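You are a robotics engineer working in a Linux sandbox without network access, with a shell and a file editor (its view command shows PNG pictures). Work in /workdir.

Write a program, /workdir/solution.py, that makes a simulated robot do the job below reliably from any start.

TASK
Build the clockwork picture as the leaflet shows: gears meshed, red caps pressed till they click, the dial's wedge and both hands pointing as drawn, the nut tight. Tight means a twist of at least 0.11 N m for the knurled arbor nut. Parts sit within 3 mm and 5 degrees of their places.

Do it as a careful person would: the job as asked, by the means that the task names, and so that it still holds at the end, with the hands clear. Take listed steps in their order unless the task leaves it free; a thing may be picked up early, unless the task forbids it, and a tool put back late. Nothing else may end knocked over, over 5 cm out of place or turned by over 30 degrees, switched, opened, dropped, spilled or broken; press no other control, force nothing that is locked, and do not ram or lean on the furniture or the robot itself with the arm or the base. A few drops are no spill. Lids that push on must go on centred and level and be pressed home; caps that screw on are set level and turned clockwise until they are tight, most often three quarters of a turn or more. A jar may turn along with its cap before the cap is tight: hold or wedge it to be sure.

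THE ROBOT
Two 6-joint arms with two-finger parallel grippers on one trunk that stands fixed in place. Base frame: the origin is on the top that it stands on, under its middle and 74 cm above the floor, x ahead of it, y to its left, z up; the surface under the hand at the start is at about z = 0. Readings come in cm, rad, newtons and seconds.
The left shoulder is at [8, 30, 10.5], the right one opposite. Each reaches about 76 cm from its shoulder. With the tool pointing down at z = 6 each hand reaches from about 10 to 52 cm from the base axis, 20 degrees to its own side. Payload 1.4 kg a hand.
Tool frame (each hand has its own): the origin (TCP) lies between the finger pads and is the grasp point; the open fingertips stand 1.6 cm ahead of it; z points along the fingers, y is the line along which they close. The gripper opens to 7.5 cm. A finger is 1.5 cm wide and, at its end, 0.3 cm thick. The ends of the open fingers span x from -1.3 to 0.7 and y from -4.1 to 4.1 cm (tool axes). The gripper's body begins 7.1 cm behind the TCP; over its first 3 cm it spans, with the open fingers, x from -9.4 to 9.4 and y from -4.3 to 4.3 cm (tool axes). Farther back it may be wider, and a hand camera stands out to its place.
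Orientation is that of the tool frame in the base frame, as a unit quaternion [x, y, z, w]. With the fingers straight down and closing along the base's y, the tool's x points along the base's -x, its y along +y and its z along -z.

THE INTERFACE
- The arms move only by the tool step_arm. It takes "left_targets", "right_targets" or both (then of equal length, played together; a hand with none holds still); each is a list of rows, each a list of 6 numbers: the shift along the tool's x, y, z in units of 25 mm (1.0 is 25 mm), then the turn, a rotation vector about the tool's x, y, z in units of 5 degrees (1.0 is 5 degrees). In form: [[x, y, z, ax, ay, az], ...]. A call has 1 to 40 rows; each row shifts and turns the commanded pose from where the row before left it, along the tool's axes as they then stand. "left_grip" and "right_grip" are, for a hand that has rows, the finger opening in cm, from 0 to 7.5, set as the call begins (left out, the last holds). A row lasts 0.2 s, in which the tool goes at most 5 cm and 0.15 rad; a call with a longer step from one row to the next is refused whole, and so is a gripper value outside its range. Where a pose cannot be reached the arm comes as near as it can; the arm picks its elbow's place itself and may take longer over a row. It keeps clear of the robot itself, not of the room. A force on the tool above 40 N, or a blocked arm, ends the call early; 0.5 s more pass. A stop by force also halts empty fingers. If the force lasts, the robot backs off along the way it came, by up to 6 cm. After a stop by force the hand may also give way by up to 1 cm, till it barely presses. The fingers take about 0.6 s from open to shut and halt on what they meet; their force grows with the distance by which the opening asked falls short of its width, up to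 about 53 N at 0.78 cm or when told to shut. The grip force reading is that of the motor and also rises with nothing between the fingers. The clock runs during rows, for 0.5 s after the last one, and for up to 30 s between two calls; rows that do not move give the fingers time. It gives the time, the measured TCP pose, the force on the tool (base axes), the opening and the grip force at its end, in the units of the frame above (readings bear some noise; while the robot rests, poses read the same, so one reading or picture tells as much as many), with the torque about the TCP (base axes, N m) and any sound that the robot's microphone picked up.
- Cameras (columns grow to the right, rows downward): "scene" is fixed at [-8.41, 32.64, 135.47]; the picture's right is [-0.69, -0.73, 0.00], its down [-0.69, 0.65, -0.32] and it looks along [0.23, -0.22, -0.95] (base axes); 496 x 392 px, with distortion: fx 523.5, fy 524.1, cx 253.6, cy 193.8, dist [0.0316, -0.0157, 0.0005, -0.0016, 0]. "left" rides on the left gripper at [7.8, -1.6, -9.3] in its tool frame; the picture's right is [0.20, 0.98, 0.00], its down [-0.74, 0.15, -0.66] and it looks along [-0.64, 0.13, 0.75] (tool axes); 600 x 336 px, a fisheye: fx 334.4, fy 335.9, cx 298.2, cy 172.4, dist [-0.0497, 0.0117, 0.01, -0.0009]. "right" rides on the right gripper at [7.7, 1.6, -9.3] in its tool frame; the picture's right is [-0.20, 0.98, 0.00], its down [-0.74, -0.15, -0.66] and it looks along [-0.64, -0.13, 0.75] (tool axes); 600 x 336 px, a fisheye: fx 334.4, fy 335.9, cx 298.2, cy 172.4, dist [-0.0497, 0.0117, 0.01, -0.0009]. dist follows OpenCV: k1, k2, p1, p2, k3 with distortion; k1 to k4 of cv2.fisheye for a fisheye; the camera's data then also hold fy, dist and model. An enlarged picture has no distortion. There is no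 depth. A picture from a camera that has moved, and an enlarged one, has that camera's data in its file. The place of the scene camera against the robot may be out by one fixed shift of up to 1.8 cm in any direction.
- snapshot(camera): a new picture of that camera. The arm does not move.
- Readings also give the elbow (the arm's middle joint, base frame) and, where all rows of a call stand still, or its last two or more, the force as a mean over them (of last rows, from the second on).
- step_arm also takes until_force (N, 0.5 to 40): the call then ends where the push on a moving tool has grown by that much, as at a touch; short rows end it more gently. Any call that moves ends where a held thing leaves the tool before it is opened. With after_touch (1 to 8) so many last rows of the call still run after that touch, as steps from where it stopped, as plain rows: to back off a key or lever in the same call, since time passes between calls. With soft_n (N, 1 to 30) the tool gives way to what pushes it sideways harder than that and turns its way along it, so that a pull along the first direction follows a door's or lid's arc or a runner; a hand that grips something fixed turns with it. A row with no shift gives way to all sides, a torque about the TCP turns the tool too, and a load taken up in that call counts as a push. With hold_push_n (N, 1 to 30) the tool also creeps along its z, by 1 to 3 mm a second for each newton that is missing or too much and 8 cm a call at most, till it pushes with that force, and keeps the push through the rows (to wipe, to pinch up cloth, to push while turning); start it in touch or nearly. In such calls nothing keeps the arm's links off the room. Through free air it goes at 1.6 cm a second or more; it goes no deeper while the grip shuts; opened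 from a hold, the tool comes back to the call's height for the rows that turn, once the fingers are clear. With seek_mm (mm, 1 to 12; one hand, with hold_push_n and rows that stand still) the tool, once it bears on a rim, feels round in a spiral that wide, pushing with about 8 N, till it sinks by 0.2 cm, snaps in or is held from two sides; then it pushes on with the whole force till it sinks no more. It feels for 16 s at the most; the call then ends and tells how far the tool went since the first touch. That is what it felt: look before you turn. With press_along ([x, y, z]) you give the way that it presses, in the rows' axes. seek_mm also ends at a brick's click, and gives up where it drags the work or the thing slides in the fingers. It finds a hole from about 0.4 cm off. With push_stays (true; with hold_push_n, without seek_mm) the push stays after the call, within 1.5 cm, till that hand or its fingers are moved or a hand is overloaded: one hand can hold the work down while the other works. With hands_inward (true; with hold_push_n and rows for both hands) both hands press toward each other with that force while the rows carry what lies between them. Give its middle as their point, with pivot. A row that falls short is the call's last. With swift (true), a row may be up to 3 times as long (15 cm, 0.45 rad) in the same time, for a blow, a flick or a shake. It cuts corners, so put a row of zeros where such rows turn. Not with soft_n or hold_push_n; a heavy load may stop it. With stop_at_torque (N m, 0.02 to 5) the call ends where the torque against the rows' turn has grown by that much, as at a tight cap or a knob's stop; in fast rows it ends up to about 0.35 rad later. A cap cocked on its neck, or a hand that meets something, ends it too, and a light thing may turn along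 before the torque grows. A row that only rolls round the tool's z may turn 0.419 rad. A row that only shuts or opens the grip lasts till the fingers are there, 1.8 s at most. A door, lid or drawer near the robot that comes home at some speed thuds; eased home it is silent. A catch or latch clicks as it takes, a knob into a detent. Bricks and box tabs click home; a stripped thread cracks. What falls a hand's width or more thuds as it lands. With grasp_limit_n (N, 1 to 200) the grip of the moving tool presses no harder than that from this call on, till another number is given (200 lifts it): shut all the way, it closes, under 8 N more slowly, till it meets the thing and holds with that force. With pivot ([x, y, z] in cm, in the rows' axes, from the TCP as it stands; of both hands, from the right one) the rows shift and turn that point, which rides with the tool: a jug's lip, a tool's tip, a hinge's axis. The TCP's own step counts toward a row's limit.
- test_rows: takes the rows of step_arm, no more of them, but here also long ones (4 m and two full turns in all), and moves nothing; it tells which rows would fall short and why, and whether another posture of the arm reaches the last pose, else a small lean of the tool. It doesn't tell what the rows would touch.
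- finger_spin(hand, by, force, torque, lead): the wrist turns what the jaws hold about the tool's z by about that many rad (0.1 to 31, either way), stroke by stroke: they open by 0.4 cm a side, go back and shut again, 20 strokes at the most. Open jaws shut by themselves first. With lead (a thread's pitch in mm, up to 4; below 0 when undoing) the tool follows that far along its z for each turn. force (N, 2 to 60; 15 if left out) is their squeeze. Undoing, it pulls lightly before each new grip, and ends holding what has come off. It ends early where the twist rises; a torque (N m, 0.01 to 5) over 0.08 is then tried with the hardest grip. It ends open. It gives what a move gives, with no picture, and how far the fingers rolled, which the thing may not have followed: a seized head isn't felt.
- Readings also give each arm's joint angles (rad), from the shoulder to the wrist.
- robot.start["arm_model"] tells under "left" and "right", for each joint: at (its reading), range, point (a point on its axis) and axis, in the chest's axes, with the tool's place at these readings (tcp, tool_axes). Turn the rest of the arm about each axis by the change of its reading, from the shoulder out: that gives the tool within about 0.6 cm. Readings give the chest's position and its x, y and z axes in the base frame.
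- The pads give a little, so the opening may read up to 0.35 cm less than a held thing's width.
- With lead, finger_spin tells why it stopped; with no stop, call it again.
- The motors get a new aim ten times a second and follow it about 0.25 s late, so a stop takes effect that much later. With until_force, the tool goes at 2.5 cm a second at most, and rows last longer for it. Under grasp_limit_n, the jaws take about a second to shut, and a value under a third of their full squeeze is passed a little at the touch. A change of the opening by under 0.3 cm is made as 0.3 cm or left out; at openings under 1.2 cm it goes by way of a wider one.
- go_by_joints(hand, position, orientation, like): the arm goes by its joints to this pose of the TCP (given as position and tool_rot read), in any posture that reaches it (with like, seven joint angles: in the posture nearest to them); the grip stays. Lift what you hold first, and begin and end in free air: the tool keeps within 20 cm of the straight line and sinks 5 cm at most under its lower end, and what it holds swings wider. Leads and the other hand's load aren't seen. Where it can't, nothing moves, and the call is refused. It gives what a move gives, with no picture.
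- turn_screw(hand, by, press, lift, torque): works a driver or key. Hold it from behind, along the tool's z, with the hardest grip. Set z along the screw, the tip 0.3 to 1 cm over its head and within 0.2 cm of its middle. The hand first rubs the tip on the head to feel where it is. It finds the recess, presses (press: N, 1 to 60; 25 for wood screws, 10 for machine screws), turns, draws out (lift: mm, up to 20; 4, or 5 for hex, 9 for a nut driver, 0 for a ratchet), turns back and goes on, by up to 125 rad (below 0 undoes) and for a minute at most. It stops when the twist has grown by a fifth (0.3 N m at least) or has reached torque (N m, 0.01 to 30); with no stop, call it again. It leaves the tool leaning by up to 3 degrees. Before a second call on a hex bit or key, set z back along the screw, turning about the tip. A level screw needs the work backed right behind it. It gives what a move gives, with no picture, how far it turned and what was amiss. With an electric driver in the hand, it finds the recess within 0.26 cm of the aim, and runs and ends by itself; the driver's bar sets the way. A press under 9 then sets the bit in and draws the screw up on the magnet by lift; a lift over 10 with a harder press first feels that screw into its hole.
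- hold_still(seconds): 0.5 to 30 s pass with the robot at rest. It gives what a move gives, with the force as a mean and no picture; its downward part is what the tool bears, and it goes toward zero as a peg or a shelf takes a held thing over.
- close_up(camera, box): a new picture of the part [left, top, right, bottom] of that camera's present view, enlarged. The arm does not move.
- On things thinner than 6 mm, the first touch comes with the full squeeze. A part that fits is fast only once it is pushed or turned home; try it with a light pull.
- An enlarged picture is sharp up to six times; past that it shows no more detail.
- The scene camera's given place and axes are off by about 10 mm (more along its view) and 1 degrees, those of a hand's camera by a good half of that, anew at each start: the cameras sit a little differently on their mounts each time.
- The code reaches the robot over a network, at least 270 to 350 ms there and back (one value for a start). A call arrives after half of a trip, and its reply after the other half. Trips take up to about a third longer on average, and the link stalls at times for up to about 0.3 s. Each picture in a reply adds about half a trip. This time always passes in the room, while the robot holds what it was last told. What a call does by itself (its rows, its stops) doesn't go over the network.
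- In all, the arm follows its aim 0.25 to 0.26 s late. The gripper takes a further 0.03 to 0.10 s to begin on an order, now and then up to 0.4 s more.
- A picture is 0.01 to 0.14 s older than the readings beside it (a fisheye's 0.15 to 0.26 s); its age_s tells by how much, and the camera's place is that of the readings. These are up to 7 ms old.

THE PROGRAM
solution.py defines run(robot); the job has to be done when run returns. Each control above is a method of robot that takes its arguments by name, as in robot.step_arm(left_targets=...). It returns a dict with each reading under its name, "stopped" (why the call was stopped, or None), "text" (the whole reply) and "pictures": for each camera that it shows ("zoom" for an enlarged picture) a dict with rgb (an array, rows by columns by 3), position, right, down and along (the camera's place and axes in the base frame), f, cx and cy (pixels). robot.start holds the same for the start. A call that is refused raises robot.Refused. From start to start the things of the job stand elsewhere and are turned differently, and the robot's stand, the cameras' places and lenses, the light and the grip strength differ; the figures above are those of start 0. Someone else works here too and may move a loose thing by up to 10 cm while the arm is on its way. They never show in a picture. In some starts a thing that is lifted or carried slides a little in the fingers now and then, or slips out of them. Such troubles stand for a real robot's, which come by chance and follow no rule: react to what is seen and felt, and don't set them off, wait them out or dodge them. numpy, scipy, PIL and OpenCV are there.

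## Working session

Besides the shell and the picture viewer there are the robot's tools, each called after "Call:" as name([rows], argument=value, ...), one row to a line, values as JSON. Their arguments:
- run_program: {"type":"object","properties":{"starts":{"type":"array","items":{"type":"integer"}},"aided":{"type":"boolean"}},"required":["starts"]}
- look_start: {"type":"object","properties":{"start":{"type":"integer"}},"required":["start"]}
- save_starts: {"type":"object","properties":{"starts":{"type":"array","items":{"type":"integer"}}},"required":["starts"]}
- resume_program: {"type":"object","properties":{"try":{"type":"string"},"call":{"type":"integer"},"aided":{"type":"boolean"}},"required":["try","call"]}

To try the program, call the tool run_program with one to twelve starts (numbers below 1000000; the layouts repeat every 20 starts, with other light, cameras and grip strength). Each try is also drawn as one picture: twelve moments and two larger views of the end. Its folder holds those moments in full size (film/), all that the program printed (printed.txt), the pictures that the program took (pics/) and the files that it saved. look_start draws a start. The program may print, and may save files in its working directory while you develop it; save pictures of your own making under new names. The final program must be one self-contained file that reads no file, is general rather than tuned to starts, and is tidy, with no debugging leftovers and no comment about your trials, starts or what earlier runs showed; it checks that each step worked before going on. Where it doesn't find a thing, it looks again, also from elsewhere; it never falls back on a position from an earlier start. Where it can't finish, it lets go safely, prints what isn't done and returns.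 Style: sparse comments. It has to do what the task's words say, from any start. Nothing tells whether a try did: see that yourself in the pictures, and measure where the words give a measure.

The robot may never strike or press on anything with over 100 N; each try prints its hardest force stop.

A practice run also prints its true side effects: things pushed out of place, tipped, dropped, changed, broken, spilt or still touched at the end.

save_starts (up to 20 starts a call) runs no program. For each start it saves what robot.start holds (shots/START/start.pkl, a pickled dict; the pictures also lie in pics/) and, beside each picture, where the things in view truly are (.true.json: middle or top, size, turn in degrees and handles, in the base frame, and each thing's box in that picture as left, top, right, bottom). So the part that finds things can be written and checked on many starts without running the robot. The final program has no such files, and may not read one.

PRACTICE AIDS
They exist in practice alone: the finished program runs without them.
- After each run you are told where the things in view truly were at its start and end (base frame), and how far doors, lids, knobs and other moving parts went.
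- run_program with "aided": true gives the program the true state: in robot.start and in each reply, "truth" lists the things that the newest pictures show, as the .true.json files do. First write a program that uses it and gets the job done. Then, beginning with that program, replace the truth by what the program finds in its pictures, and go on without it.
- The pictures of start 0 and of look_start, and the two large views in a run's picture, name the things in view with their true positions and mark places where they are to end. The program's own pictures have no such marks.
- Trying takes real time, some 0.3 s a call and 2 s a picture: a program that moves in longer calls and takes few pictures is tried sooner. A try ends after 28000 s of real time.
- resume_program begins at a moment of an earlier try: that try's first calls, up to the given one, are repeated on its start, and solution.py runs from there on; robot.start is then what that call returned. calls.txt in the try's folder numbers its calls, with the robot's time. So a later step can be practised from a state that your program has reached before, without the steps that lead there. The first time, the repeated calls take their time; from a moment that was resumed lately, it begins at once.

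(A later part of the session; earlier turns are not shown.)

```bash
cd /workdir && cat build.py stub.py src/devlog.py src/job.py
```

```text
import re
order='geo fit parts arm search bench plan job'.split()
out=[]
for m in order:
    s=open(f'/workdir/src/{m}.py').read()
    s=re.sub(r'^from (%s) import \*\n'%'|'.join(order),'',s,flags=re.M)
    s=re.sub(r'^from devlog import.*\n','',s,flags=re.M)
    s=re.sub(r'^ *log\(.*\n','',s,flags=re.M)
    out.append(s.strip('\n'))
DOC='''"""Builds the clockwork picture.

The hand cameras find the slate and the parts by fitting their edges. Each part is picked up, measured again in the
fingers, lined up over its post and lowered by feel, and it counts as fitted once that is seen, heard or felt.
"""
'''
print(DOC+'\n\n\n'.join(out))
import sys,os; sys.path[:0]=['/workdir','/workdir/src']
from tape import Tape
import devlog, job
def run(robot):
    sys.stdout=open('log.txt','w',buffering=1)
    import shutil; shutil.copytree('/workdir/src','src',dirs_exist_ok=True,ignore=shutil.ignore_patterns('__pycache__'))
    devlog.robot=robot=Tape(robot)
    mode=int(os.getcwd().split('start')[-1].split('_')[0])//1000
    K=job.KINDS
    only={1:K[:5],2:[job.CAP],3:K[6:],4:[job.NUT]}.get(mode,K)
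    job.STEPS=[s for s in job.STEPS if s[0] in only]
    job.run(robot)
import numpy as np, time
robot=None
def fmt(a):
    if isinstance(a,(float,np.floating)): return f'{a:.2f}'
    if isinstance(a,np.ndarray): return '['+' '.join(f'{v:.2f}' for v in a.ravel())+']'
    return str(a)
def log(*a): print(robot.n if robot else '',*map(fmt,a))
def extra(r):
    return ' | '.join(l[:150] for l in r['text'].split('\n') if not l.startswith(('time:','left_','right_','chest','left joints','right joints','truth','stopped in','hardest','stops so')))[:300]+' t=%.0f'%r['time']
from plan import *

NO_TURN, SIDEWAYS_ONLY = np.diag([0, 0, 0, 1e7, 1e7, 1e7]), np.diag([0, 0, 1e7, 1e7, 1e7, 1e7])
POINTING = {DIAL: 0, HOUR: -np.pi / 2, MINUTE: np.pi / 2}
TWIST, LEAD, MOST_ROLL = 0.17, 0.08 / (2 * np.pi), 90
TIME_LIMIT = 2400


class Job:
    def __init__(self, robot):
        self.troubles = Setback, robot.Refused, ValueError, IndexError, cv2.error
        self.bench = Bench(robot)
        self.planner = Planner(self.bench)
        self.last_seen, self.threaded = {}, None

    def look_at(self, arm, part, afresh):
        """Measures a loose part again; it may have been moved."""
        bench, kind, eye = self.bench, part.kind, arm.eye
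        view = arm.zoom(apply(inv(eye), part.middle), kind.radius + (1.5 if afresh else 0.6))
        hidden = bench.cover_of(arm, part, bench.slate if bench.on_slate(part.middle) else None)
        found = track(view, kind, inv(eye) @ part.pose, 1.5 if afresh else 0.5, hidden)
        if found.score < 0.7 or afresh and kind is CAP:
            found = best_of(found, locate(view, kind, eye, part.middle, 2 if afresh else 1, hidden, 0.7))
        seen = Part(kind, eye @ found.T)
        if kind is CAP and seen.tilt < 7 * DEG:
            level = inv(eye) @ turned(seen.pose, turn_onto(seen.pose[:3, 2], UP), seen.middle)
            seen.pose = eye @ refine(view, kind, [Fit(level)], hidden, 1, (level, NO_TURN)).T
        log("look", kind.name, found.score, found.count, seen.middle, seen.middle - part.middle, seen.tilt / DEG)
        bench.loose.remove(part)
        self.last_seen[kind] = part.middle
        sure = found.score > (GOOD if afresh else 0.45) and found.count > 35 and has_colour(arm, view, kind, found.T)
        if sure and not bench.is_fitted(seen):
            return bench.remember(kind, like(kind, seen.pose, part.pose))
        if afresh:
            bench.scan(arm, [kind], True, [])
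            for other in bench.loose:
                if other.kind is kind and norm(other.middle - part.middle) < (5 if kind is CAP else 15):
                    return other
        raise Setback(f"the {kind.name} is not where it was")

    def approach(self, part, seats):
        """Brings a hand over the part; gives the hand, the part as now seen, the grasp and whether it is final."""
        arm, hold, direct = self.planner.choose(part, seats)
        for looks in range(1, 7):
            self.bench.make_way(arm)
            over = part.pose @ hold @ frame(p=(0, 0, -4.0))
            self.planner.failed.append(part.pose @ hold)
            arm.travel(arm.raised(over, over[2, 3]), height=EMPTY_HEIGHT, grip=opening_for(part.kind))
            self.planner.failed.pop()
            before, part = part, self.look_at(arm, part, True)
            other, hold, direct = self.planner.choose(part, seats, arm, looks)
            if other is arm and gap(arm.tool, part.pose @ hold)[1] < 35 * DEG and norm(part.middle - before.middle) < 2:
                return arm, part, hold, direct
            arm = other
        raise Setback(f"no grasp on the {part.kind.name} was settled")

    def pick(self, arm, part, hold):
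        kind = part.kind
        self.planner.failed.append(part.pose @ hold)
        near = part.pose @ hold @ frame(p=(0, 0, -1.7))
        arm.move(near @ frame(p=(0, 0, -0.8)), near, stride=1.5)
        before, part = part, self.look_at(arm, part, False)
        if norm(part.middle - before.middle) > 0.8 or angle(part.pose[:3, 2], before.pose[:3, 2]) > 12 * DEG:
            raise Setback(f"the {kind.name} has moved")
        grasp = part.pose @ hold
        if not arm.move(grasp @ frame(p=(0, 0, -1.2)), grasp, stride=0.4, until_force=7):
            arm.move(arm.tool @ frame(p=(0, 0, -0.15)))
        miss = apply(inv(grasp), arm.tool[:3, 3])
        log("grasp miss", miss, gap(grasp, arm.tool)[1] / DEG)
        if miss[2] < (-0.95 if kind is CAP else -0.45):
            self.planner.blocked.append(grasp)
            raise Setback(f"the fingers do not get round the {kind.name}")
        if abs(miss[0]) > 0.15:
            arm.move(arm.tool @ frame(p=(-miss[0], 0, 0)))
        part.in_hand = centred(inv(arm.tool) @ part.pose)
        arm.grip(0)
        self.bench.loose.remove(part)
        arm.load = part
        self.lift(arm, -1.8 * arm.tool[:3, 2])
        self.check_load(arm)
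        self.planner.failed.pop()

    def lift(self, arm, way):
        """Lifts the held part, unless it proves fast on the slate."""
        start, on_slate = arm.tool, self.bench.on_slate(arm.tool[:3, 3])
        self.check_grip(arm)
        for length in (0.6, norm(way)) if on_slate else (norm(way),):
            arm.move(shifted(start, length * unit(way)), stride=0.8)
            self.check_grip(arm)
            if on_slate and arm.force[2] < -7:
                arm.move(start, stride=0.4)
                part = self.let_go(arm)
                if part.kind is CAP:
                    self.bench.fitted.append(Part(CAP, inv(self.bench.slate) @ part.pose))
                elif part.kind is NUT:
                    self.threaded = inv(self.bench.slate) @ part.pose
                raise Setback(f"the {part.kind.name} is fast")

    def check_grip(self, arm):
        part = arm.load
        part.pose = arm.tool @ part.in_hand
        self.last_seen[part.kind] = part.middle
        if arm.opening < min(part.kind.width, 1.6) - 0.9:
            arm.load = None
            raise Setback(f"the {part.kind.name} left the fingers")

    def find_load(self, arm, slate=None):
        """Measures how the part sits in the fingers; False if it cannot be made out."""
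        self.check_grip(arm)
        part, hidden = arm.load, self.bench.cover_of(arm, arm.load, slate)
        kind, T = part.kind, inv(arm.mount) @ part.in_hand
        view = arm.zoom(apply(T, [0, 0, kind.height / 2]), kind.radius + 0.4)
        found = track(view, kind, T, 0.6, hidden)
        if found.score < 0.65:
            edges, pinch = view.edge_map(T[2, 3]), apply(T, [0, 0, kind.tip + 0.4])
            swung = [turned(shifted(T, d * unit(T[:3, 3])), rot(a * DEG * arm.mount[1, :3]), pinch)
                     for a in range(-32, 33, 8) for d in (-0.5, 0, 0.5)]
            seeds = [edges.search(kind.shape, S @ frame(rot_z(b * DEG)), 1, hidden) for S in swung for b in (-8, 0, 8)]
            found = best_of(found, refine(view, kind, seeds, hidden, 5))
        shift, turn = gap(like(kind, found.T, T), T)
        if shift > 0.15 or turn > 2 * DEG:
            unmoved = refine(view, kind, [Fit(T)], hidden, 1, (T, SIDEWAYS_ONLY))
            log("unmoved", shift, turn / DEG, found.score, found.count, unmoved.score, unmoved.count)
            if found.score * found.count < 1.15 * unmoved.score * unmoved.count:
                found = unmoved
        if kind is CAP and angle(found.T[:3, 2], T[:3, 2]) < 4 * DEG:
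            log("free", found.score, (arm.mount @ found.T)[:3, 3], (arm.mount @ found.T)[:2, 2] / DEG)
            middle = apply(found.T, [0, 0, 0.5])
            steady = turned(found.T, turn_onto(found.T[:3, 2], T[:3, 2]), middle)
            found.T = refine(view, kind, [Fit(steady)], hidden, 1, (steady, NO_TURN)).T
        now = like(kind, arm.mount @ found.T, part.in_hand)
        log("load", kind.name, found.score, found.count, now[:3, 3], "d", (now - part.in_hand)[:3, 3], rotvec(now[:3, :3] @ part.in_hand[:3, :3].T) / DEG, "axis", now[:2, 2] / DEG)
        if found.score > 0.42:
            part.in_hand, part.pose = now, arm.tool @ now
        return found.score > 0.42

    def check_load(self, arm, slate=None):
        if not self.find_load(arm, slate):
            raise Setback(f"the {arm.load.kind.name} is not made out in the fingers")

    def carry(self, arm, *stops):
        for _ in range(3):
            arrived = arm.travel(*stops, height=CARRY_HEIGHT)
            self.check_grip(arm)
            if arrived and gap(arm.tool, stops[-1])[0] < 4:
                return
        raise Setback("the arm is blocked")

    def let_go(self, arm):
        part = arm.load
        part.pose, arm.load = arm.tool @ part.in_hand, None
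        arm.grip(min(7.5, part.kind.width + 1.0))
        self.withdraw(arm)
        return part

    def withdraw(self, arm):
        away = shifted(arm.tool, UP * 2.5)
        arm.move(shifted(arm.tool, UP * 1.2), arm.raised(away, away[2, 3]), stride=1.0)

    def put_down(self, arm, depth):
        """Lowers the held part by up to depth, till it touches, and leaves it there."""
        arm.move(shifted(arm.tool, -UP * depth), stride=0.2, until_force=8)
        self.check_grip(arm)
        part = self.let_go(arm)
        up = part.pose[:3, 2]
        rest = UP if part.tilt < 45 * DEG else -UP if part.tilt > 135 * DEG else unit(up * [1, 1, 0])
        self.bench.remember(part.kind, turned(part.pose, turn_onto(up, rest), part.middle))

    def set_down(self, arm, seats):
        """Sets the held part on a free place, to be taken again."""
        there = None
        for _ in range(4):
            T = self.planner.halfway(arm, arm.load, seats)
            if there is not None and norm(T[:2, 3] - there[:2, 3]) < 1.5:
                break
            there = T
            self.carry(arm, arm.raised(T, CARRY_HEIGHT))
            self.bench.floor.update(Overview(arm).floor())
            self.find_load(arm)
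        self.carry(arm, shifted(T, UP * 2.5), shifted(T, UP * 1.4))
        self.put_down(arm, 2.0)

    def regain_slate(self, arm):
        with contextlib.suppress(*self.troubles):
            arm.move(shifted(arm.tool, UP * 2), stride=0.8)
            self.bench.find_slate(arm)

    def unload(self, seats):
        """Frees the hands after a setback."""
        for arm in self.bench.arms:
            with contextlib.suppress(*self.troubles):
                if arm.load:
                    self.lift(arm, UP * np.clip(CARRY_HEIGHT - arm.tool[2, 3], 0.7, 4))
                    self.set_down(arm, seats)
            with contextlib.suppress(*self.troubles):
                if arm.load:
                    self.put_down(arm, arm.load.pose[2, 3] + 0.5)

    def off_seat(self, arm, slate, seat):
        """The held part's pose in the frame of its seat."""
        return inv(slate @ seat) @ arm.tool @ arm.load.in_hand

    def measure(self, arm, slate, seat):
        self.check_grip(arm)
        slate = self.bench.sight(arm, slate)
        self.check_load(arm, slate)
        off = self.off_seat(arm, slate, seat)
        log("off", off[:3, 3], rotvec(off[:3, :3]) / DEG)
        return slate, off

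    def over(self, arm, slate, seat, height):
        """The tool pose that holds the part this high over its seat."""
        return slate @ shifted(seat, UP * height) @ inv(arm.load.in_hand)

    def line_up(self, arm, seats, top):
        """Brings the held part over its post; gives the slate's pose and the seat that suits the arm."""
        part = arm.load
        costs = self.planner.seatings(arm, part.kind, seats, inv(part.in_hand)[None])[0]
        if costs.min() >= NO_WAY:
            raise Setback(f"the {part.kind.name} cannot be seated as it is held")
        seat, slate = seats[costs.argmin()], None
        rise = top - seat[2, 3]
        start = self.over(arm, self.bench.slate, seat, rise + 1.4)
        self.carry(arm, arm.raised(start, start[2, 3]))
        for _ in range(7):
            slate, off = self.measure(arm, slate, seat)
            aside, turn = norm(off[:2, 3]), norm(rotvec(off[:3, :3]))
            if angle(part.in_hand[:3, 2], -UP) > 22 * DEG:
                raise Setback(f"the {part.kind.name} sits askew in the fingers")
            if aside < 0.15 and off[2, 3] < rise + 0.7 and turn < 1.5 * DEG:
                return slate, seat
            if aside > 1.5:
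                self.carry(arm, self.over(arm, slate, seat, rise + 1.0))
            else:
                arm.move(*(self.over(arm, slate, seat, rise + h) for h in (0.9, 0.45)), stride=0.4, until_force=12)
        raise Setback(f"the {part.kind.name} does not line up")

    def lower(self, arm, slate, seat, hop, height):
        """Lifts the held part by hop, centres it and lets it down to the height, or till it touches."""
        now = self.off_seat(arm, slate, seat)[2, 3]
        stops = [shifted(arm.tool, slate[:3, 2] * hop)] if hop else []
        stops += [self.over(arm, slate, seat, h) for h in (now + hop - 0.1, height)]
        arm.move(*stops, stride=0.25, until_force=8)

    def push(self, arm, slate, force, **options):
        down = (-slate[:3, 2] @ arm.tool[:3, :3]).tolist()
        arm.step([STILL] * 6, hold_push_n=force, press_along=down, **options)

    def slide_on(self, arm, seats, top, height, home):
        """Lets the held part down its post, aiming at the height, until it is less than home over its seat."""
        kind, blocks = arm.load.kind, 0
        slate, seat = self.line_up(arm, seats, top)
        aim = seat
        for attempt in range(12):
            if attempt % 4 == 3:
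                self.push(arm, slate, 10, seek_mm=5)
            else:
                self.lower(arm, slate, aim, 0.45 if attempt else 0, height)
            slate, off = self.measure(arm, slate, seat)
            log("PECK", kind.name, attempt, off[:3, 3], arm.heard)
            aside, askew = norm(off[:2, 3]), kind.pointed and abs(heading(off[:3, 0])) > 2 * DEG
            if off[2, 3] < home and aside < 0.3 and not askew:
                return slate, seat
            if aside > 0.6 or angle(off[:3, 2], UP) > 7 * DEG:
                break
            if kind in GEARS.values() and abs(off[2, 3] - 0.6) < 0.2:
                blocks += 1
                aim = seat @ frame(rot_z(kind.period * wrap(0.4 * (blocks - 1), 1)))
        raise Setback(f"the {kind.name} does not go on")

    def snap_on(self, arm, seats, top):
        arm.heard = ""
        slate, seat = self.slide_on(arm, seats, top, 0.15, 0.45)
        for force in (15, 22, 30):
            if "snap" not in arm.heard:
                self.push(arm, slate, force)
        log("SNAP", arm.heard)
        if "snap" not in arm.heard:
            raise Setback("the cap does not click")
        self.bench.fitted.append(Part(CAP, seat))
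        self.let_go(arm)

    def screw_on(self, arm, seats, top):
        slate, seat = self.slide_on(arm, seats, top, 0.3, 0.6)
        self.push(arm, slate, 5)
        self.check_grip(arm)
        self.threaded = inv(slate) @ self.let_go(arm).pose
        self.tighten(seat)

    def round_nut(self, slate, yaw, height=0.0):
        """The tool pose that has the fingers on two flats of the nut, as near to the yaw as the flats allow."""
        flats = heading(self.threaded[:3, 0])
        flats += NUT.period * np.floor((yaw + 8 * DEG - heading(slate[:3, 0]) - flats) / NUT.period)
        return slate @ frame(rot_z(flats) @ DOWN, [*self.threaded[:2, 3], self.threaded[2, 3] + NUT.tip + TIP + height])

    def roll(self, arm, slate, turn):
        """Turns the gripped nut clockwise along its thread; False if the twist ends that."""
        axis, start = slate[:3, 2], arm.tool
        stops = [shifted(turned(start, rot(-a * axis), apply(slate, self.threaded[:3, 3])), -a * LEAD * axis)
                 for a in np.linspace(0, turn, int(turn / 0.43) + 2)[1:]]
        arm.move(*stops, stop_at_torque=TWIST)
        self.threaded = self.threaded @ frame(rot_z(heading(arm.tool[:3, 0]) - heading(start[:3, 0])))
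        log("roll", turn, (heading(start[:3, 0]) - heading(arm.tool[:3, 0])) % (2 * np.pi), "miss", (arm.tool - stops[-1])[:3, 3], arm.force, arm.heard)
        return "torque" not in (arm.reply["stopped"] or "")

    def tighten(self, seat):
        """Turns the nut down stroke by stroke; before each the open fingers are set round it anew."""
        bench, heights, stops, rolled = self.bench, [self.threaded[2, 3] - seat[2, 3]], 0, 0
        arm, first, last = self.planner.stroke(Part(NUT, bench.slate @ seat))
        bench.make_way(arm)
        over, wide = self.round_nut(bench.slate, first, 3), opening_for(NUT) + 0.4
        arm.travel(arm.raised(over, over[2, 3]), height=EMPTY_HEIGHT, grip=wide)
        slate = bench.sight(arm)
        arm.move(self.round_nut(slate, first, 1.5), stride=0.5, until_force=8)
        while stops < 2 and rolled < MOST_ROLL and self.threaded is not None:
            slate = bench.sight(arm, slate)
            pose = self.find_on_slate(arm, slate, NUT, self.threaded)
            if pose is not None:
                heights.append(pose[2, 3] - seat[2, 3])
                self.threaded = frame(rot_z(heading(pose[:3, 0])), seat[:3, 3] + UP * np.median(heights[-3:]))
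            height, grasp = np.median(heights[-3:]), self.round_nut(slate, first)
            arm.move(shifted(grasp, UP * 0.3), grasp, stride=0.3, until_force=8)
            arm.grip(NUT.width - 0.55)
            held, turn = arm.opening > NUT.width - 0.35, (heading(-grasp[:3, 0]) - last) % (2 * np.pi)
            stops = stops + 1 if held and not self.roll(arm, slate, turn) and height < 0.2 else 0
            rolled += turn
            arm.grip(wide)
            arm.move(shifted(arm.tool, UP * 0.4), self.round_nut(slate, first, 0.5))
            if not held and pose is None or rolled > 18 and height > 0.42:
                bench.remember(NUT, slate @ self.threaded)
                self.threaded = None
        self.withdraw(arm)
        if stops < 2:
            raise (Setback if self.threaded is None else Hopeless)("the nut does not come tight")
        bench.fitted.append(Part(NUT, self.threaded))

    def find_on_slate(self, arm, slate, kind, expected):
        """The pose, in the slate's frame, of a part that lies about as expected; None if it is not seen."""
        part = Part(kind, slate @ expected)
        T, hidden = inv(arm.eye) @ part.pose, self.bench.cover_of(arm, part, slate)
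        view = arm.zoom(apply(T, [0, 0, kind.height / 2]), kind.radius + 0.5)
        found = track(view, kind, T, 0.6, hidden)
        if found.score < 0.65:
            found = best_of(found, locate(view, kind, arm.eye, part.middle, 0.8, hidden))
        pose = like(kind, inv(slate) @ arm.eye @ found.T, expected)
        log("on slate", kind.name, found.score, found.count, pose[:3, 3], (inv(expected) @ pose)[:3, 3], rotvec((inv(expected) @ pose)[:3, :3]) / DEG)
        return pose if found.score > 0.45 and found.count > 30 else None

    def inspect(self, arm, kind, slate, seat):
        """Books a part that has been let go as fitted if it sits in its seat, else as loose."""
        bench = self.bench
        for look in range(3):
            if look:
                radius, azimuth = arm.chain.polar(slate @ seat)[:2]
                T = arm.chain.pose(radius, azimuth, EMPTY_HEIGHT, (60, -60)[look - 1] * DEG)
                arm.travel(arm.raised(T, EMPTY_HEIGHT), height=EMPTY_HEIGHT, grip=7.5)
            slate = bench.sight(arm, None if look else slate)
            pose = self.find_on_slate(arm, slate, kind, seat)
            if pose is not None and is_seated(kind, inv(seat) @ pose):
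                bench.fitted.append(Part(kind, pose))
                return
        if pose is not None:
            bench.remember(kind, slate @ pose)
        raise Setback(f"the {kind.name} is not home")

    def seats(self, kind, place):
        """All poses on the slate in which this part is rightly seated."""
        if kind.pointed:
            yaws = [POINTING[kind]]
        elif kind.large:
            yaw = 0
            for other in self.bench.fitted:
                line = (place - other.pose[:3, 3])[:2]
                if other.kind.large and norm(line) < kind.radius + other.kind.radius:
                    phase = (heading(line) - heading(other.pose[:3, 0])) / other.kind.period
                    yaw = heading(-line) + (phase + 0.5) * kind.period
            yaws = yaw + np.arange(0, 2 * np.pi - 0.01, kind.period)
        else:
            yaws = np.arange(0, 360, 15) * DEG
        return np.array([frame(rot_z(yaw), place) for yaw in yaws])

    def attempt(self, kind, seats):
        """Takes a part to its seat, or to a place from which it is better to take."""
        bench, top = self.bench, ARBOR_TOP if kind.pointed or kind is NUT else PIN_TOP
        if self.threaded is not None:
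            return self.tighten(seats[0])
        if not any(p.kind is kind for p in bench.loose):
            bench.hunt(kind, self.last_seen.pop(kind, None))
        goal = apply(bench.slate, seats[0, :3, 3])
        part = min((p for p in bench.loose if p.kind is kind),
                   key=lambda p: norm(p.middle - goal) + p.tilt * 10 - 40 * bench.on_slate(p.middle))
        arm, part, hold, direct = self.approach(part, seats)
        self.pick(arm, part, hold)
        if not direct:
            self.planner.detours += 1
            self.set_down(arm, seats)
        elif kind is CAP:
            self.snap_on(arm, seats, top)
        elif kind is NUT:
            self.screw_on(arm, seats, top)
        else:
            slate, seat = self.slide_on(arm, seats, top, -0.15, 0.28)
            self.let_go(arm)
            self.inspect(arm, kind, slate, seat)

    def is_done(self, kind, place):
        return any(p.kind is kind and norm(p.pose[:3, 3] - place) < 1 for p in self.bench.fitted)

    def install(self, kind, place):
        self.planner.forget()
        self.last_seen.clear()
        for _ in range(20):
            if self.is_done(kind, place):
                break
            seats = self.seats(kind, place)
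            try:
                self.attempt(kind, seats)
            except self.troubles as trouble:
                log("SETBACK", trouble, "" if isinstance(trouble, Setback) else __import__("traceback").format_exc())
                print(f"{kind.name}: {trouble}")
                if isinstance(trouble, Astray):
                    self.regain_slate(trouble.arm)
                self.unload(seats)
                if isinstance(trouble, Hopeless) or max(arm.reply["time"] for arm in self.bench.arms) > TIME_LIMIT:
                    break
        return self.is_done(kind, place)

    def build(self):
        bench = self.bench
        for arm in bench.arms * 2:
            with contextlib.suppress(*self.troubles):
                if not arm.offsets.any():
                    bench.find_slate(arm)
        if bench.slate is None:
            return print("The slate was not found.")
        for arm in bench.arms:
            with contextlib.suppress(*self.troubles):
                bench.survey(arm, [kind for kind in KINDS if (kind in GEARS.values()) == (arm is bench.left)])
        for kind, place in STEPS:
            log("=====", kind.name)
            if not self.install(kind, place):
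                log("FAILED", kind.name)
                return
        with contextlib.suppress(*self.troubles):
            self.review()

    def review(self):
        """Looks over the finished picture; the nut may have dragged a hand round within the play of its hole."""
        bench = self.bench
        arm = min(bench.arms, key=lambda a: norm(bench.slate[:3, 3] - a.chain.base))
        bench.face_slate(arm, 13, 0, 15, 0, grip=0)
        slate = bench.sight(arm)
        for part in [p for p in bench.fitted if p.kind in (HOUR, MINUTE)]:
            pose = self.find_on_slate(arm, slate, part.kind, part.pose)
            if pose is not None and gap(pose, part.pose)[0] < 0.4:
                if 5 * DEG < abs(wrap(heading(pose[:3, 0]) - POINTING[part.kind])) < 12 * DEG:
                    bench.fitted.remove(part)

    def finish(self):
        """Takes the hands clear and tells how far the job got."""
        for arm in self.bench.arms:
            with contextlib.suppress(*self.troubles):
                if arm.load:
                    self.let_go(arm)
                self.bench.stand_back(arm)
        undone = [kind.name for kind, place in STEPS if not self.is_done(kind, place)]
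        print("Not done: " + ", ".join(undone) if undone else "The clockwork picture is built.")


def is_seated(kind, off):
    askew = kind.pointed and abs(heading(off[:3, 0])) > 3.2 * DEG
    return norm(off[:2, 3]) < 0.25 and abs(off[2, 3]) < 0.2 and angle(off[:3, 2], UP) < 5 * DEG and not askew


def like(kind, T, reference):
    """The pose that looks the same as T and is turned most nearly like the reference."""
    R = T[:3, :3].T @ reference[:3, :3]
    turn = np.arctan2(R[1, 0] - R[0, 1], R[0, 0] + R[1, 1])
    return T @ frame(rot_z(kind.period * round(turn / kind.period) if kind.period else turn))


def centred(T):
    """A part's pose in the tool frame once the fingers have closed on it."""
    axis, point = T[:3, 2], apply(T, [0, 0, 0.6])
    return shifted(turned(T, turn_onto(axis, unit(axis * [1, 0, 1])), point), [0, -point[1], 0])


def run(robot):
    job = Job(robot)
    job.build()
    job.finish()
```

```bash
cd /workdir && cat src/plan.py src/search.py
```

```text
from bench import *

NO_WAY = 1000.0
# The parts that may lie on their side or upside down, with the radii and heights of the rims that they can rest on.
RIMS = {CAP: [(0.8, 0), (0.8, 1.1), (0.5, 1.32), (0, 1.4)], NUT: [(0.8, 0), (1.21, 0.3), (1.21, 1.2)]}


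class Planner:
    """Rates tool poses by reach and by room, and picks grasps and places from many candidates."""

    def __init__(self, bench):
        self.bench = bench
        self.forget()

    def forget(self):
        """Clears the record of grasps that failed, of those where a finger was stopped, and of parts set down."""
        self.failed, self.blocked, self.detours = [], [], 0

    def posts(self, but):
        """Everything to keep clear of, as upright cylinders: x, y, radius, top."""
        bench, out = self.bench, [(0, 0, 6, 60)]
        for x, y, _ in (arm.chain.base for arm in bench.arms):
            out += [(x, y, 7, 15), (x, y - 7, 4.2, 2), (x, y + 7, 4.2, 2)]
        for part in bench.everything():
            kind, top = part.kind, part.middle[2] + part.kind.height / 2
            if kind.pointed and not kind.large:
                out += [(*apply(part.pose, [0, y, 0])[:2], 0.5, apply(part.pose, [0, y, 0.2])[2])
                        for y in (1.4, kind.radius - 0.4)]
            if part is not but:
                out.append((*part.middle[:2], kind.width / 2, top))
                if kind.large:
                    out.append((*part.middle[:2], kind.radius, part.pose[2, 3] + 0.6))
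        out += [(*apply(bench.slate, [*at, 0])[:2], 0.4, SLATE_TOP + top)
                for at, top in [(at, PIN_TOP) for at in AXLES.values()] + [(ARBOR, ARBOR_TOP)]
                if but is None or norm(apply(bench.slate, [*at, 0])[:2] - but.middle[:2]) > 0.6]
        parts = np.array(out)
        cloth = np.array([at for at, room in bench.floor.items() if room < 0 and at[0] % 2 + at[1] % 2 == 0] + [(0, 0)])
        cloth = cloth[(norm(cloth[:, None] - parts[:, :2], axis=2) > parts[:, 2] + 2).all(1)]
        depth = (norm(cloth[:, None] - cloth, axis=2) < 3).sum(1)
        return np.vstack([parts, np.c_[cloth, np.ones(len(cloth)), 0.6 * depth][depth > 4]])

    def rate(self, arm, T, opening, lift, but=None):
        """The cost of having the tool at each of the poses T and lift cm behind them."""
        slack = np.minimum(arm.slack(T), arm.slack(T @ frame(p=(0, 0, -lift))))
        reach = norm((T[:, :3, 3] - arm.chain.base)[:, :2], axis=1)
        trunk = off_line(np.zeros(3), arm.chain.base, T[:, :3, 3])
        cost = 12 * ramp(-slack, -0.2, 0) ** 2 + 10 * np.maximum(0, 13.5 - trunk) + 0.3 * np.maximum(0, reach - 35)
        cost += 10 * ramp(-arm.clearance(T), -3, -1)
        cost[slack < 0.025] = NO_WAY
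        live = np.flatnonzero(cost < NO_WAY)
        y = opening / 2
        fingers = [(x, s * (y + out), z) for z, back, thick in ((TIP, -0.57, 0.3), (0.3, -1.4, 0.55), (-1, -2.2, 0.8))
                   for x in (0.55, 0, back) for s in (-1, 1) for out in (0, thick)]
        body = [(x, s * 4.3, z) for x in (-9.4, -4, 3, 9.4) for s in (-1, 0, 1) for z in (-7.1, -10.5)]
        body += [(x, s * (y + out), z) for x, out, z in ((-7, 3.3, -7), (0.5, 3.3, -7), (-4.2, 1, -4)) for s in (-1, 1)]
        X = np.einsum("nij,kj->nki", T[live, :3, :3], np.array(fingers + body)) + T[live, None, :3, 3]
        wanted = np.r_[np.full(len(fingers), 0.35), np.full(len(body), 1.5)]
        room = np.where(self.bench.on_slate(X, 0.3), X[..., 2] - SLATE_TOP, 9)
        room[:, :len(fingers)] += 0.2
        room[:, len(fingers):] = np.minimum(room, X[..., 2] - 0.6)[:, len(fingers):]
        for x0, y0, radius, top in self.posts(but):
            if len(live) and norm(T[live, :2, 3] - [x0, y0], axis=1).min() < radius + 16:
                room = np.minimum(room, np.maximum(np.hypot(X[..., 0] - x0, X[..., 1] - y0) - radius,
                                                   X[..., 2] - top + 0.2))
        back = np.maximum(self.bench.back, T[live, 0, 3]) + 3
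        behind = (X[..., 0] - back[:, None] - 0.33 * X[..., 2]).max(1, initial=0)
        beside = (self.bench.wall + 2 - X[..., 1]).max(1, initial=0)
        other = self.bench.other(arm)
        apart = off_line(X, other.chain.base, other.parked[:3, 3]).min(1, initial=np.inf)
        cost[live] += 40 * np.maximum(1 - room / wanted, 0).max(1) + 3 * (behind + beside)
        cost[live] += 8 * np.maximum(0, 16 - apart) + NO_WAY * (apart < 10)
        return cost

    def grasps(self, part):
        """Ways to take a part, as tool poses in its frame, with their costs."""
        kind, up = part.kind, part.pose[2, :3]
        poses, costs = [], []
        for turn in np.arange(0, 360, 10) * DEG:
            on_corners = kind is NUT and abs(wrap(turn, kind.period)) > DEG
            for lean in (np.arange(-180, 180, 10) if kind in RIMS else np.arange(-30, 31, 10)) * DEG:
                R = rot_z(turn) @ rot([0, lean, 0]) @ DOWN
                slope, steep = abs(R[:, 1] @ up), -R[:, 2] @ up
                crosswise = part.tilt > 45 * DEG or abs(lean) > 31 * DEG
                if steep < np.cos(42 * DEG) or (slope > 0.13 if crosswise else on_corners):
                    continue
                if crosswise:
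                    middle = UP * (0.6 if kind is CAP else 0.75)
                    depth = (height_over_ground(kind, up, middle) - 0.25 - 0.57 * abs(R[:, 0] @ up)) / steep
                else:
                    sink = 0 if kind.large else max(0, 1.1 * slope - 0.1)
                    middle, depth = UP * (kind.tip + sink + 0.57 * abs(np.sin(lean)) + 0.3 * np.cos(lean)), 0.3
                poses.append(frame(R, middle + (min(depth, 0.6) - TIP) * R[:, 2]))
                blade = (4 * (1 - R[1, 0]) + 6 * R[1, 1] ** 2) * (kind in (HOUR, MINUTE))
                askew = (10 if kind.large else 60) * slope + 8 * np.arccos(min(steep, 1))
                unturned = kind is NUT and abs(lean) > 145 * DEG
                costs.append(abs(lean) / DEG + askew + blade + 10 * on_corners + 50 * unturned)
        return np.array(poses), np.array(costs)

    def seatings(self, arm, kind, seats, hold):
        """The cost of each grasp in hold at each of the seats."""
        T = (self.bench.slate @ seats[None] @ hold[:, None]).reshape(-1, 4, 4)
        target = Part(kind, self.bench.slate @ seats[0])
        lift = (ARBOR_TOP if norm(seats[0, :2, 3] - ARBOR) < 1 else PIN_TOP) + 0.5 - seats[0, 2, 3]
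        roll = wrap(np.arctan2(-T[:, 0, 1], T[:, 1, 1]) - heading(target.middle - arm.chain.base))
        mine, theirs = (norm((target.middle - a.chain.base)[:2]) for a in (arm, self.bench.other(arm)))
        stretch = max(0, mine - max(45, theirs))
        cost = self.rate(arm, T, kind.width + 0.8, lift, target) + 2 * np.abs(roll) + 15 * stretch
        return cost.reshape(len(hold), len(seats))

    def choose(self, part, seats, ready=None, looks=0):
        """The arm and the grasp for a part, and whether they can take it straight to its seat.

        The more looks the part has had, the more the arm that stands ready over it is favoured.
        """
        poses, base = self.grasps(part)
        lean = np.arccos(np.clip(-poses[:, 2, 2], -1, 1))
        straight = np.flatnonzero(lean < (1 if part.kind is NUT else 11) * DEG)
        options = []
        for arm in self.bench.arms:
            if norm(part.middle - arm.chain.base) > 58:
                continue
            T = part.pose @ poses
            roll = wrap(np.arctan2(-T[:, 0, 1], T[:, 1, 1]) - heading(part.middle - arm.chain.base))
            cost = base + self.rate(arm, T, opening_for(part.kind), 1.8, part) + np.abs(roll)
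            for tried in (F for F in self.failed if norm(F[:3, 3] - part.middle) < 4):
                cost += 30 * np.exp(-(turn_between(T, tried) / 0.4) ** 2)
            for tried in (F for F in self.blocked if norm(F[:3, 3] - part.middle) < 4):
                cost += 70 * (T[:, :3, 1] @ tried[:3, 1]) ** 6
            cost += looks ** 2 * (5 * turn_between(T, arm.tool) if arm is ready else 8)
            options.append((cost.min() + 60 + 12 * self.detours, arm, poses[cost.argmin()], False))
            usable = straight[cost[straight] < NO_WAY]
            if len(usable):
                usable = usable[np.argsort(cost[usable])[:60 if part.kind.pointed else 5]]
                total = cost[usable] + self.seatings(arm, part.kind, seats, poses[usable]).min(1)
                options.append((total.min(), arm, poses[usable[total.argmin()]], True))
        cost, arm, hold, direct = min(options, key=lambda o: o[0], default=(NO_WAY, None, None, False))
        log("choose", part.kind.name, [(round(o[0]), o[1].side[0], o[3]) for o in options])
        if cost >= NO_WAY:
            self.bench.loose.remove(part)
            raise Setback(f"the {part.kind.name} is out of reach")
        return arm, hold, direct

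    def stroke(self, nut):
        """The arm that can roll farthest round the nut, and the headings at which that roll begins and ends."""
        options, rolls = [], np.arange(120, -121, -5) * DEG
        for arm in self.bench.arms:
            yaws = heading(nut.middle - arm.chain.base) + rolls
            T = np.array([frame(rot_z(yaw) @ DOWN, nut.pose[:3, 3] + UP * (NUT.tip + TIP)) for yaw in yaws])
            cost = self.rate(arm, T, opening_for(NUT), 0.5, nut)
            for i, j in itertools.combinations(range(len(rolls)), 2):
                options.append(((cost[i:j + 1].max() + 10) / (j - i), arm, yaws[i], yaws[j]))
        cost, arm, first, last = min(options, key=lambda o: o[0])
        log("stroke", cost, arm.side, first / DEG, last / DEG)
        if cost > 15:
            raise Setback("no hand can roll round the nut")
        return arm, first, last

    def halfway(self, arm, part, seats):
        """A tool pose that sets the held part down where, and as, it is better to take."""
        bench, kind = self.bench, part.kind
        seat = bench.slate @ seats[0]
        finisher = min(bench.arms, key=lambda a: norm(seat[:3, 3] - a.chain.base))
        need = (kind.radius if kind.large or kind.pointed else 1.2) + 0.8
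        spots = np.array([(*at, 0.0) for at, room in bench.floor.items() if room > need]).reshape(-1, 3)
        posts = self.posts(None)
        clear = (norm(spots[:, None, :2] - posts[:, :2], axis=2) - posts[:, 2]).min(1, initial=9)
        keep = (clear > need + 0.5) & (bench.on_slate(spots, -need) | ~bench.on_slate(spots, need + 1.5))
        spots, clear = spots[keep], clear[keep]
        spots[bench.on_slate(spots), 2] = SLATE_TOP
        mine, theirs = (norm((spots - a.chain.base)[:, :2], axis=1) for a in (arm, finisher))
        slant = angle(part.in_hand[:3, 2], -UP)
        penalty = 0.7 * np.maximum(0, 9 - clear) + 0.05 * norm(spots - part.middle, axis=1)
        penalty += np.maximum(0, bench.wall + 22 - spots[:, 1])
        if slant > 35 * DEG:
            penalty += 1.5 * np.abs(mine - 23)
            leans = [rot([0, a, 0]) for a in np.arange(-40, 41, 5) * DEG]
        else:
            penalty += 2 * (np.maximum(0, np.maximum(mine, theirs) - 34) + np.maximum(0, 20 - np.minimum(mine, theirs)))
            leans = [turn_onto(part.in_hand[:3, 2], -UP)]
        chosen = []
        for k in np.argsort(penalty):
            if len(chosen) < 10 and all(norm(spots[k] - spots[other]) > 3.5 for other in chosen):
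                chosen.append(k)
        poses, next_poses, costs = [], [], []
        for k, lean, roll in itertools.product(chosen, leans, np.arange(-110, 111, 10) * DEG):
            level = rot_z(heading(spots[k] - arm.chain.base) + roll) @ DOWN
            rest = level @ lean @ part.in_hand[:3, :3]
            tilt, again = angle(rest[:, 2], UP) / DEG, level
            if tilt < 33:
                cost = 0.3 * tilt + 3 * kind.pointed * abs(wrap(heading(rest[:, 0]) - heading(seat[:3, 0])))
            elif abs(tilt - 90) < (24 if kind is CAP else 14):
                cost = 80 + 0.3 * abs(tilt - 90)
                again = level @ rot([0, -32 * DEG * np.sign(rest[:, 2] @ level[:, 0]), 0])
            elif tilt > 170:
                cost, again = 200, level @ rot([0, 40 * DEG, 0])
            else:
                continue
            origin = spots[k] + UP * height_over_ground(kind, rest[2], np.zeros(3))
            poses.append(frame(rest, origin) @ inv(part.in_hand))
            next_poses.append(frame(again, spots[k] + UP * 0.8 - again[:, 2] * 1.2))
            costs.append(cost + penalty[k] + 0.5 * abs(roll))
        if poses:
            costs = costs + self.rate(arm, np.array(poses), kind.width + 1, 2.0)
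            if slant > 35 * DEG:
                costs += np.minimum(self.rate(arm, np.array(next_poses), kind.width + 1.2, 4.0), 100)
            log("halfway", slant / DEG, len(spots), costs.min(), arm.chain.polar(poses[costs.argmin()]))
            if costs.min() < NO_WAY:
                return poses[costs.argmin()]
        raise Setback(f"there is no free place for the {kind.name}")


def height_over_ground(kind, up, point):
    """How high a point of a part is over the part's lowest point, with up given in the part's frame."""
    return point @ up - min(z * up[2] - r * np.hypot(*up[:2]) for r, z in RIMS.get(kind, [(kind.width / 2, 0)]))


def opening_for(kind):
    return min(7.5, kind.width + (1.7 if kind.large else 1.2))
from arm import *

CELL = 0.125


def ramp(x, low, high):
    return np.clip((x - low) / (high - low), 0, 1)


def disc(radius):
    n = int(radius / CELL)
    return (np.hypot(*np.mgrid[-n:n + 1, -n:n + 1]) <= radius / CELL).astype(np.float32)


class Overview:
    """A wide picture laid flat on the table, with maps of the colours that mark the parts."""

    def __init__(self, arm, height=1.2):
        self.view, self.eye, self.hidden = arm.picture(WIDE), arm.eye, screen(arm.solids())
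        middle, steps = self.eye[:2, 3] + 14 * unit(self.eye[:2, 2]), np.arange(-30, 30, CELL)
        self.grid = np.stack(np.broadcast_arrays(middle[0] + steps[None], middle[1] + steps[:, None], height), -1)
        P = apply(inv(self.eye), self.grid)
        uv = self.view.project(P)
        covered = self.hidden(P[2::4, 2::4].reshape(-1, 3)).reshape(len(steps) // 4, -1)
        covered = cv2.resize(cv2.dilate(covered.astype(np.uint8), np.ones((3, 3), np.uint8)), P.shape[1::-1]) > 0
        self.seen = self.view.inside(uv) & (P[..., 2] > 5) & ~covered
        self.near = self.seen & arm.sees(P) & (norm(P, axis=-1) < 40)
        rgb = self.view.sample(uv) + 4
        sample = rgb[self.seen][::11]
        warmth = np.log(sample[:, 0] / sample[:, 2])
        grey = sample[:, 1] > 0.6 * np.median(sample[:, 1])
        grey &= warmth >= min(-0.1, np.quantile(warmth[grey], 0.9))
        grey &= warmth <= np.quantile(warmth[grey], 0.3)
        arm.white = np.median(sample[grey] / sample[grey][:, 1:2], axis=0) ** 0.8
        r, g, b = np.moveaxis(rgb / arm.white, -1, 0)
        small = cv2.resize(np.clip(rgb.max(-1), 0, 255).astype(np.uint8), None, fx=0.25, fy=0.25)
        level = rgb.max(-1) / (cv2.resize(cv2.medianBlur(small, 17), P.shape[1::-1]) + 1.0)
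        redness, yellowness = (r - g) / (r + g), (g - b) / (g + b)
        cue = {"red": ramp(redness, 0.25, 0.4) * ramp(-yellowness, -0.3, -0.18),
               "copper": ramp(redness, 0.13, 0.22) * ramp(yellowness, 0.08, 0.18),
               "yellow": ramp(yellowness, 0.27, 0.42) * ramp(-redness, -0.27, -0.2),
               "blue": ramp((b - r) / (b + r), 0.05, 0.2) * ramp((b - g) / (b + g), 0.0, 0.05),
               "green": ramp(-redness, 0.06, 0.14) * ramp(yellowness, -0.06, -0.02)}
        plain = 1 - np.max(list(cue.values()), axis=0)
        cue["dark"] = ramp(-level, -0.68, -0.5) * plain
        gx, gy = (cv2.Sobel(rgb, cv2.CV_32F, a, 1 - a, scale=0.125) for a in (1, 0))
        tensor = np.dstack([(gx * gx).sum(2), (gy * gy).sum(2), (gx * gy).sum(2)])
        tensor /= tensor[..., :1] + tensor[..., 1:2] + (3 + 0.06 * rgb.mean(2, keepdims=True)) ** 2
        self.edgy = tensor[..., 0] + tensor[..., 1] > 0.35
        xx, yy, xy = np.moveaxis(cv2.GaussianBlur(tensor * self.seen[..., None], (0, 0), 0.6 / CELL), -1, 0)
        busy = (xx + yy) / 2 - np.hypot((xx - yy) / 2, xy)
        cue["busy"] = ramp(busy, 0.015, 0.05)
        cue["pale"] = cue["busy"] * ramp(level, 0.55, 0.7) * plain * ramp(-yellowness, -0.16, -0.08)
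        self.cue = {name: (m * self.seen).astype(np.float32) for name, m in cue.items()}

    def spots(self, kind, colour, least):
        """Places that stand out from their surroundings as this kind of part would, the best first."""
        radius = kind.radius if kind.large else kind.width / 2
        inner, near, outer = disc(radius), disc(1.15 * radius + 0.5), disc(1.4 * radius + 1.3)
        outer -= np.pad(near, (len(outer) - len(near)) // 2)
        inner = np.pad(inner, (len(outer) - len(inner)) // 2)
        score = cv2.filter2D(self.cue[colour], -1, inner / inner.sum() - 1.5 * outer / outer.sum())
        peaks = np.argwhere((score > least) & (score >= cv2.dilate(score, np.ones((13, 13), np.uint8))) & self.near)
        out = []
        for i, j in sorted(peaks, key=lambda ij: -score[tuple(ij)]):
            if all(norm(self.grid[i, j] - p) > 2 * radius for p in out):
                out.append(self.grid[i, j])
        return out

    def floor(self):
        """For each square centimetre in view: how far the surface round it is plain, or -1 if it is cloth."""
        cloth = cv2.blur(self.cue["yellow"] + self.cue["blue"], (9, 9)) > 0.4
        room = cv2.distanceTransform((self.seen & ~self.edgy & ~cloth).astype(np.uint8), cv2.DIST_L2, 3) * CELL
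        whole = cv2.distanceTransform(self.seen.astype(np.uint8), cv2.DIST_L2, 3) * CELL > 2
        room, take = np.where(cloth, -1, room)[::4, ::4], (self.near & whole)[::4, ::4]
        return dict(zip(map(tuple, self.grid[::4, ::4][take, :2].round().astype(int).tolist()), room[take]))

    def slate(self):
        """The best fit of the slate, in the camera frame."""
        vote = cv2.resize(1.7 * self.cue["green"] - 0.7 * self.seen.astype(np.float32), None, fx=0.25, fy=0.25,
                          interpolation=cv2.INTER_AREA)
        guesses = []
        for yaw in np.arange(0, np.pi, 6 * DEG):
            stencil = np.zeros((71, 71), np.float32)
            corners = box(*FACE) @ rot_z(yaw)[:2, :2].T / (4 * CELL) + 35
            cv2.fillPoly(stencil, [np.round(corners * 16).astype(np.int32)], 1, shift=4)
            score = cv2.filter2D(vote, -1, stencil / stencil.sum(), borderType=cv2.BORDER_CONSTANT)
            i, j = np.unravel_index(score.argmax(), score.shape)
            guesses.append((score[i, j], frame(rot_z(yaw), [*self.grid[4 * i + 2, 4 * j + 2, :2], SLATE_TOP])))
        best = Fit(np.eye(4))
        for score, guess in sorted(guesses, key=lambda g: -g[0])[:8]:
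            if score > 0.08 and best.score < 0.6:
                T = inv(self.eye) @ guess
                prior = T, np.diag([1, 1, 1, 300, 300, 300])
                T = fit(self.view, SLATE_BORDER, T, (40, 30, 16, 8, 4), self.hidden, prior).T
                for turn in (0, np.pi):
                    found = fit(self.view, SLATE, T @ frame(rot_z(turn)), (4, 3, 2), self.hidden, limit=900)
                    best = best_of(best, found)
        return best


def has_colour(arm, view, kind, T):
    """Whether a small part, fitted at the pose T of the camera frame, shows the colour of its kind."""
    if kind.large:
        return True
    rim = apply(T, [0, 0, kind.height / 2]) + ring(0.38 * kind.width, 24) @ np.eye(2, 3)
    colours = (view.sample(view.project(rim)) + 4) / arm.white
    r, g, b = np.median(colours, axis=0)
    dark = max(r, g, b) < 0.75 * np.quantile(((view.fine[::4, ::4] + 4) / arm.white).max(-1), 0.9)
    return {"red": r > 1.55 * g, "yellow": np.mean(colours[:, 1] > 1.5 * colours[:, 2]) > 0.2, "blue": b > 1.4 * r,
            "dark": dark and 0.5 * r < b < 1.35 * r}[kind.colour]


def postures(kind):
    """The ways that a part may lie, as groups of rotations, the likeliest group first."""
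    def leaning(tilt, n):
        return [rot([*axis, 0]) for axis in ring(tilt * DEG, n)]

    if kind is CAP:
        return [[np.eye(3), DOWN] + leaning(20, 6) + leaning(38, 12) + leaning(90, 36) + leaning(150, 12)]
    step = 15 * DEG if kind.period > np.pi and kind is not DIAL else min(0.26 / kind.radius, kind.period / 3)
    yaws = [rot_z(a) for a in np.arange(0, kind.period, step)]
    tilts = [leaning(9, 6), leaning(17, 10)] if kind.large else [leaning(17, 6), leaning(32, 10)]
    groups = [[tilt @ yaw for tilt in group for yaw in yaws] for group in [[np.eye(3)]] + tilts]
    on_edge = [rot_z(a) @ rot([np.pi / 2, 0, 0]) for a in np.arange(0, 360, 10) * DEG]
    return groups + [on_edge] * (kind is NUT)


def refine(view, kind, seeds, hidden, keep, prior=None):
    pixel = view.f / seeds[0].T[2, 3]
    reaches = np.maximum(pixel * np.array([0.16, 0.1, 0.06, 0.04, 0.04 if kind is CAP else 0.025]), [4, 3, 3, 2, 2])
    return best_of(*(fit(view, kind.shape, seed.T, reaches, hidden, prior) for seed in leading(seeds, keep)))


def either_side(view, kind, found, hidden):
    """The nut's body fits either way up; its collar tells which is right."""
    fits = [found]
    for _ in range(2 if kind is NUT else 0):
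        fits.append(refine(view, kind, [Fit(fits[-1].T @ frame(DOWN, 1.5 * UP))], hidden, 1))
    return max(fits, key=lambda f: f.score * f.count)


def locate(view, kind, eye, middle, radius, hidden, sure=0.62):
    """The best fit, in the camera frame, of a part that lies anyhow near the given point."""
    P = apply(inv(eye), middle)
    edges, best = view.edge_map(P[2]), Fit(frame(p=P))
    depths = (-0.9, 0, 0.9) if kind.large and kind is not DIAL else (0,)
    for group in postures(kind):
        seeds = [edges.search(kind.shape, frame(R, P + d * unit(P) - R[:, 2] * kind.height / 2), radius, hidden)
                 for R in eye[:3, :3].T @ np.array(group) for d in depths]
        found = refine(view, kind, seeds, hidden, 12 if kind is CAP else 4)
        if abs((eye @ found.T)[2, 3] - middle[2]) < 3:
            best = best_of(best, found)
        if best.score > sure:
            break
    return either_side(view, kind, best, hidden)


def track(view, kind, T, radius, hidden):
    """The best fit of a part that lies nearly at the pose T of the camera frame."""
    edges = view.edge_map(T[2, 3])
    seeds = [edges.search(kind.shape, shifted(T, d * unit(T[:3, 3])), radius, hidden) for d in (-0.3, 0, 0.3)]
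    found = best_of(refine(view, kind, seeds, hidden, 1), refine(view, kind, [Fit(T)], hidden, 1))
    return either_side(view, kind, found, hidden)
```

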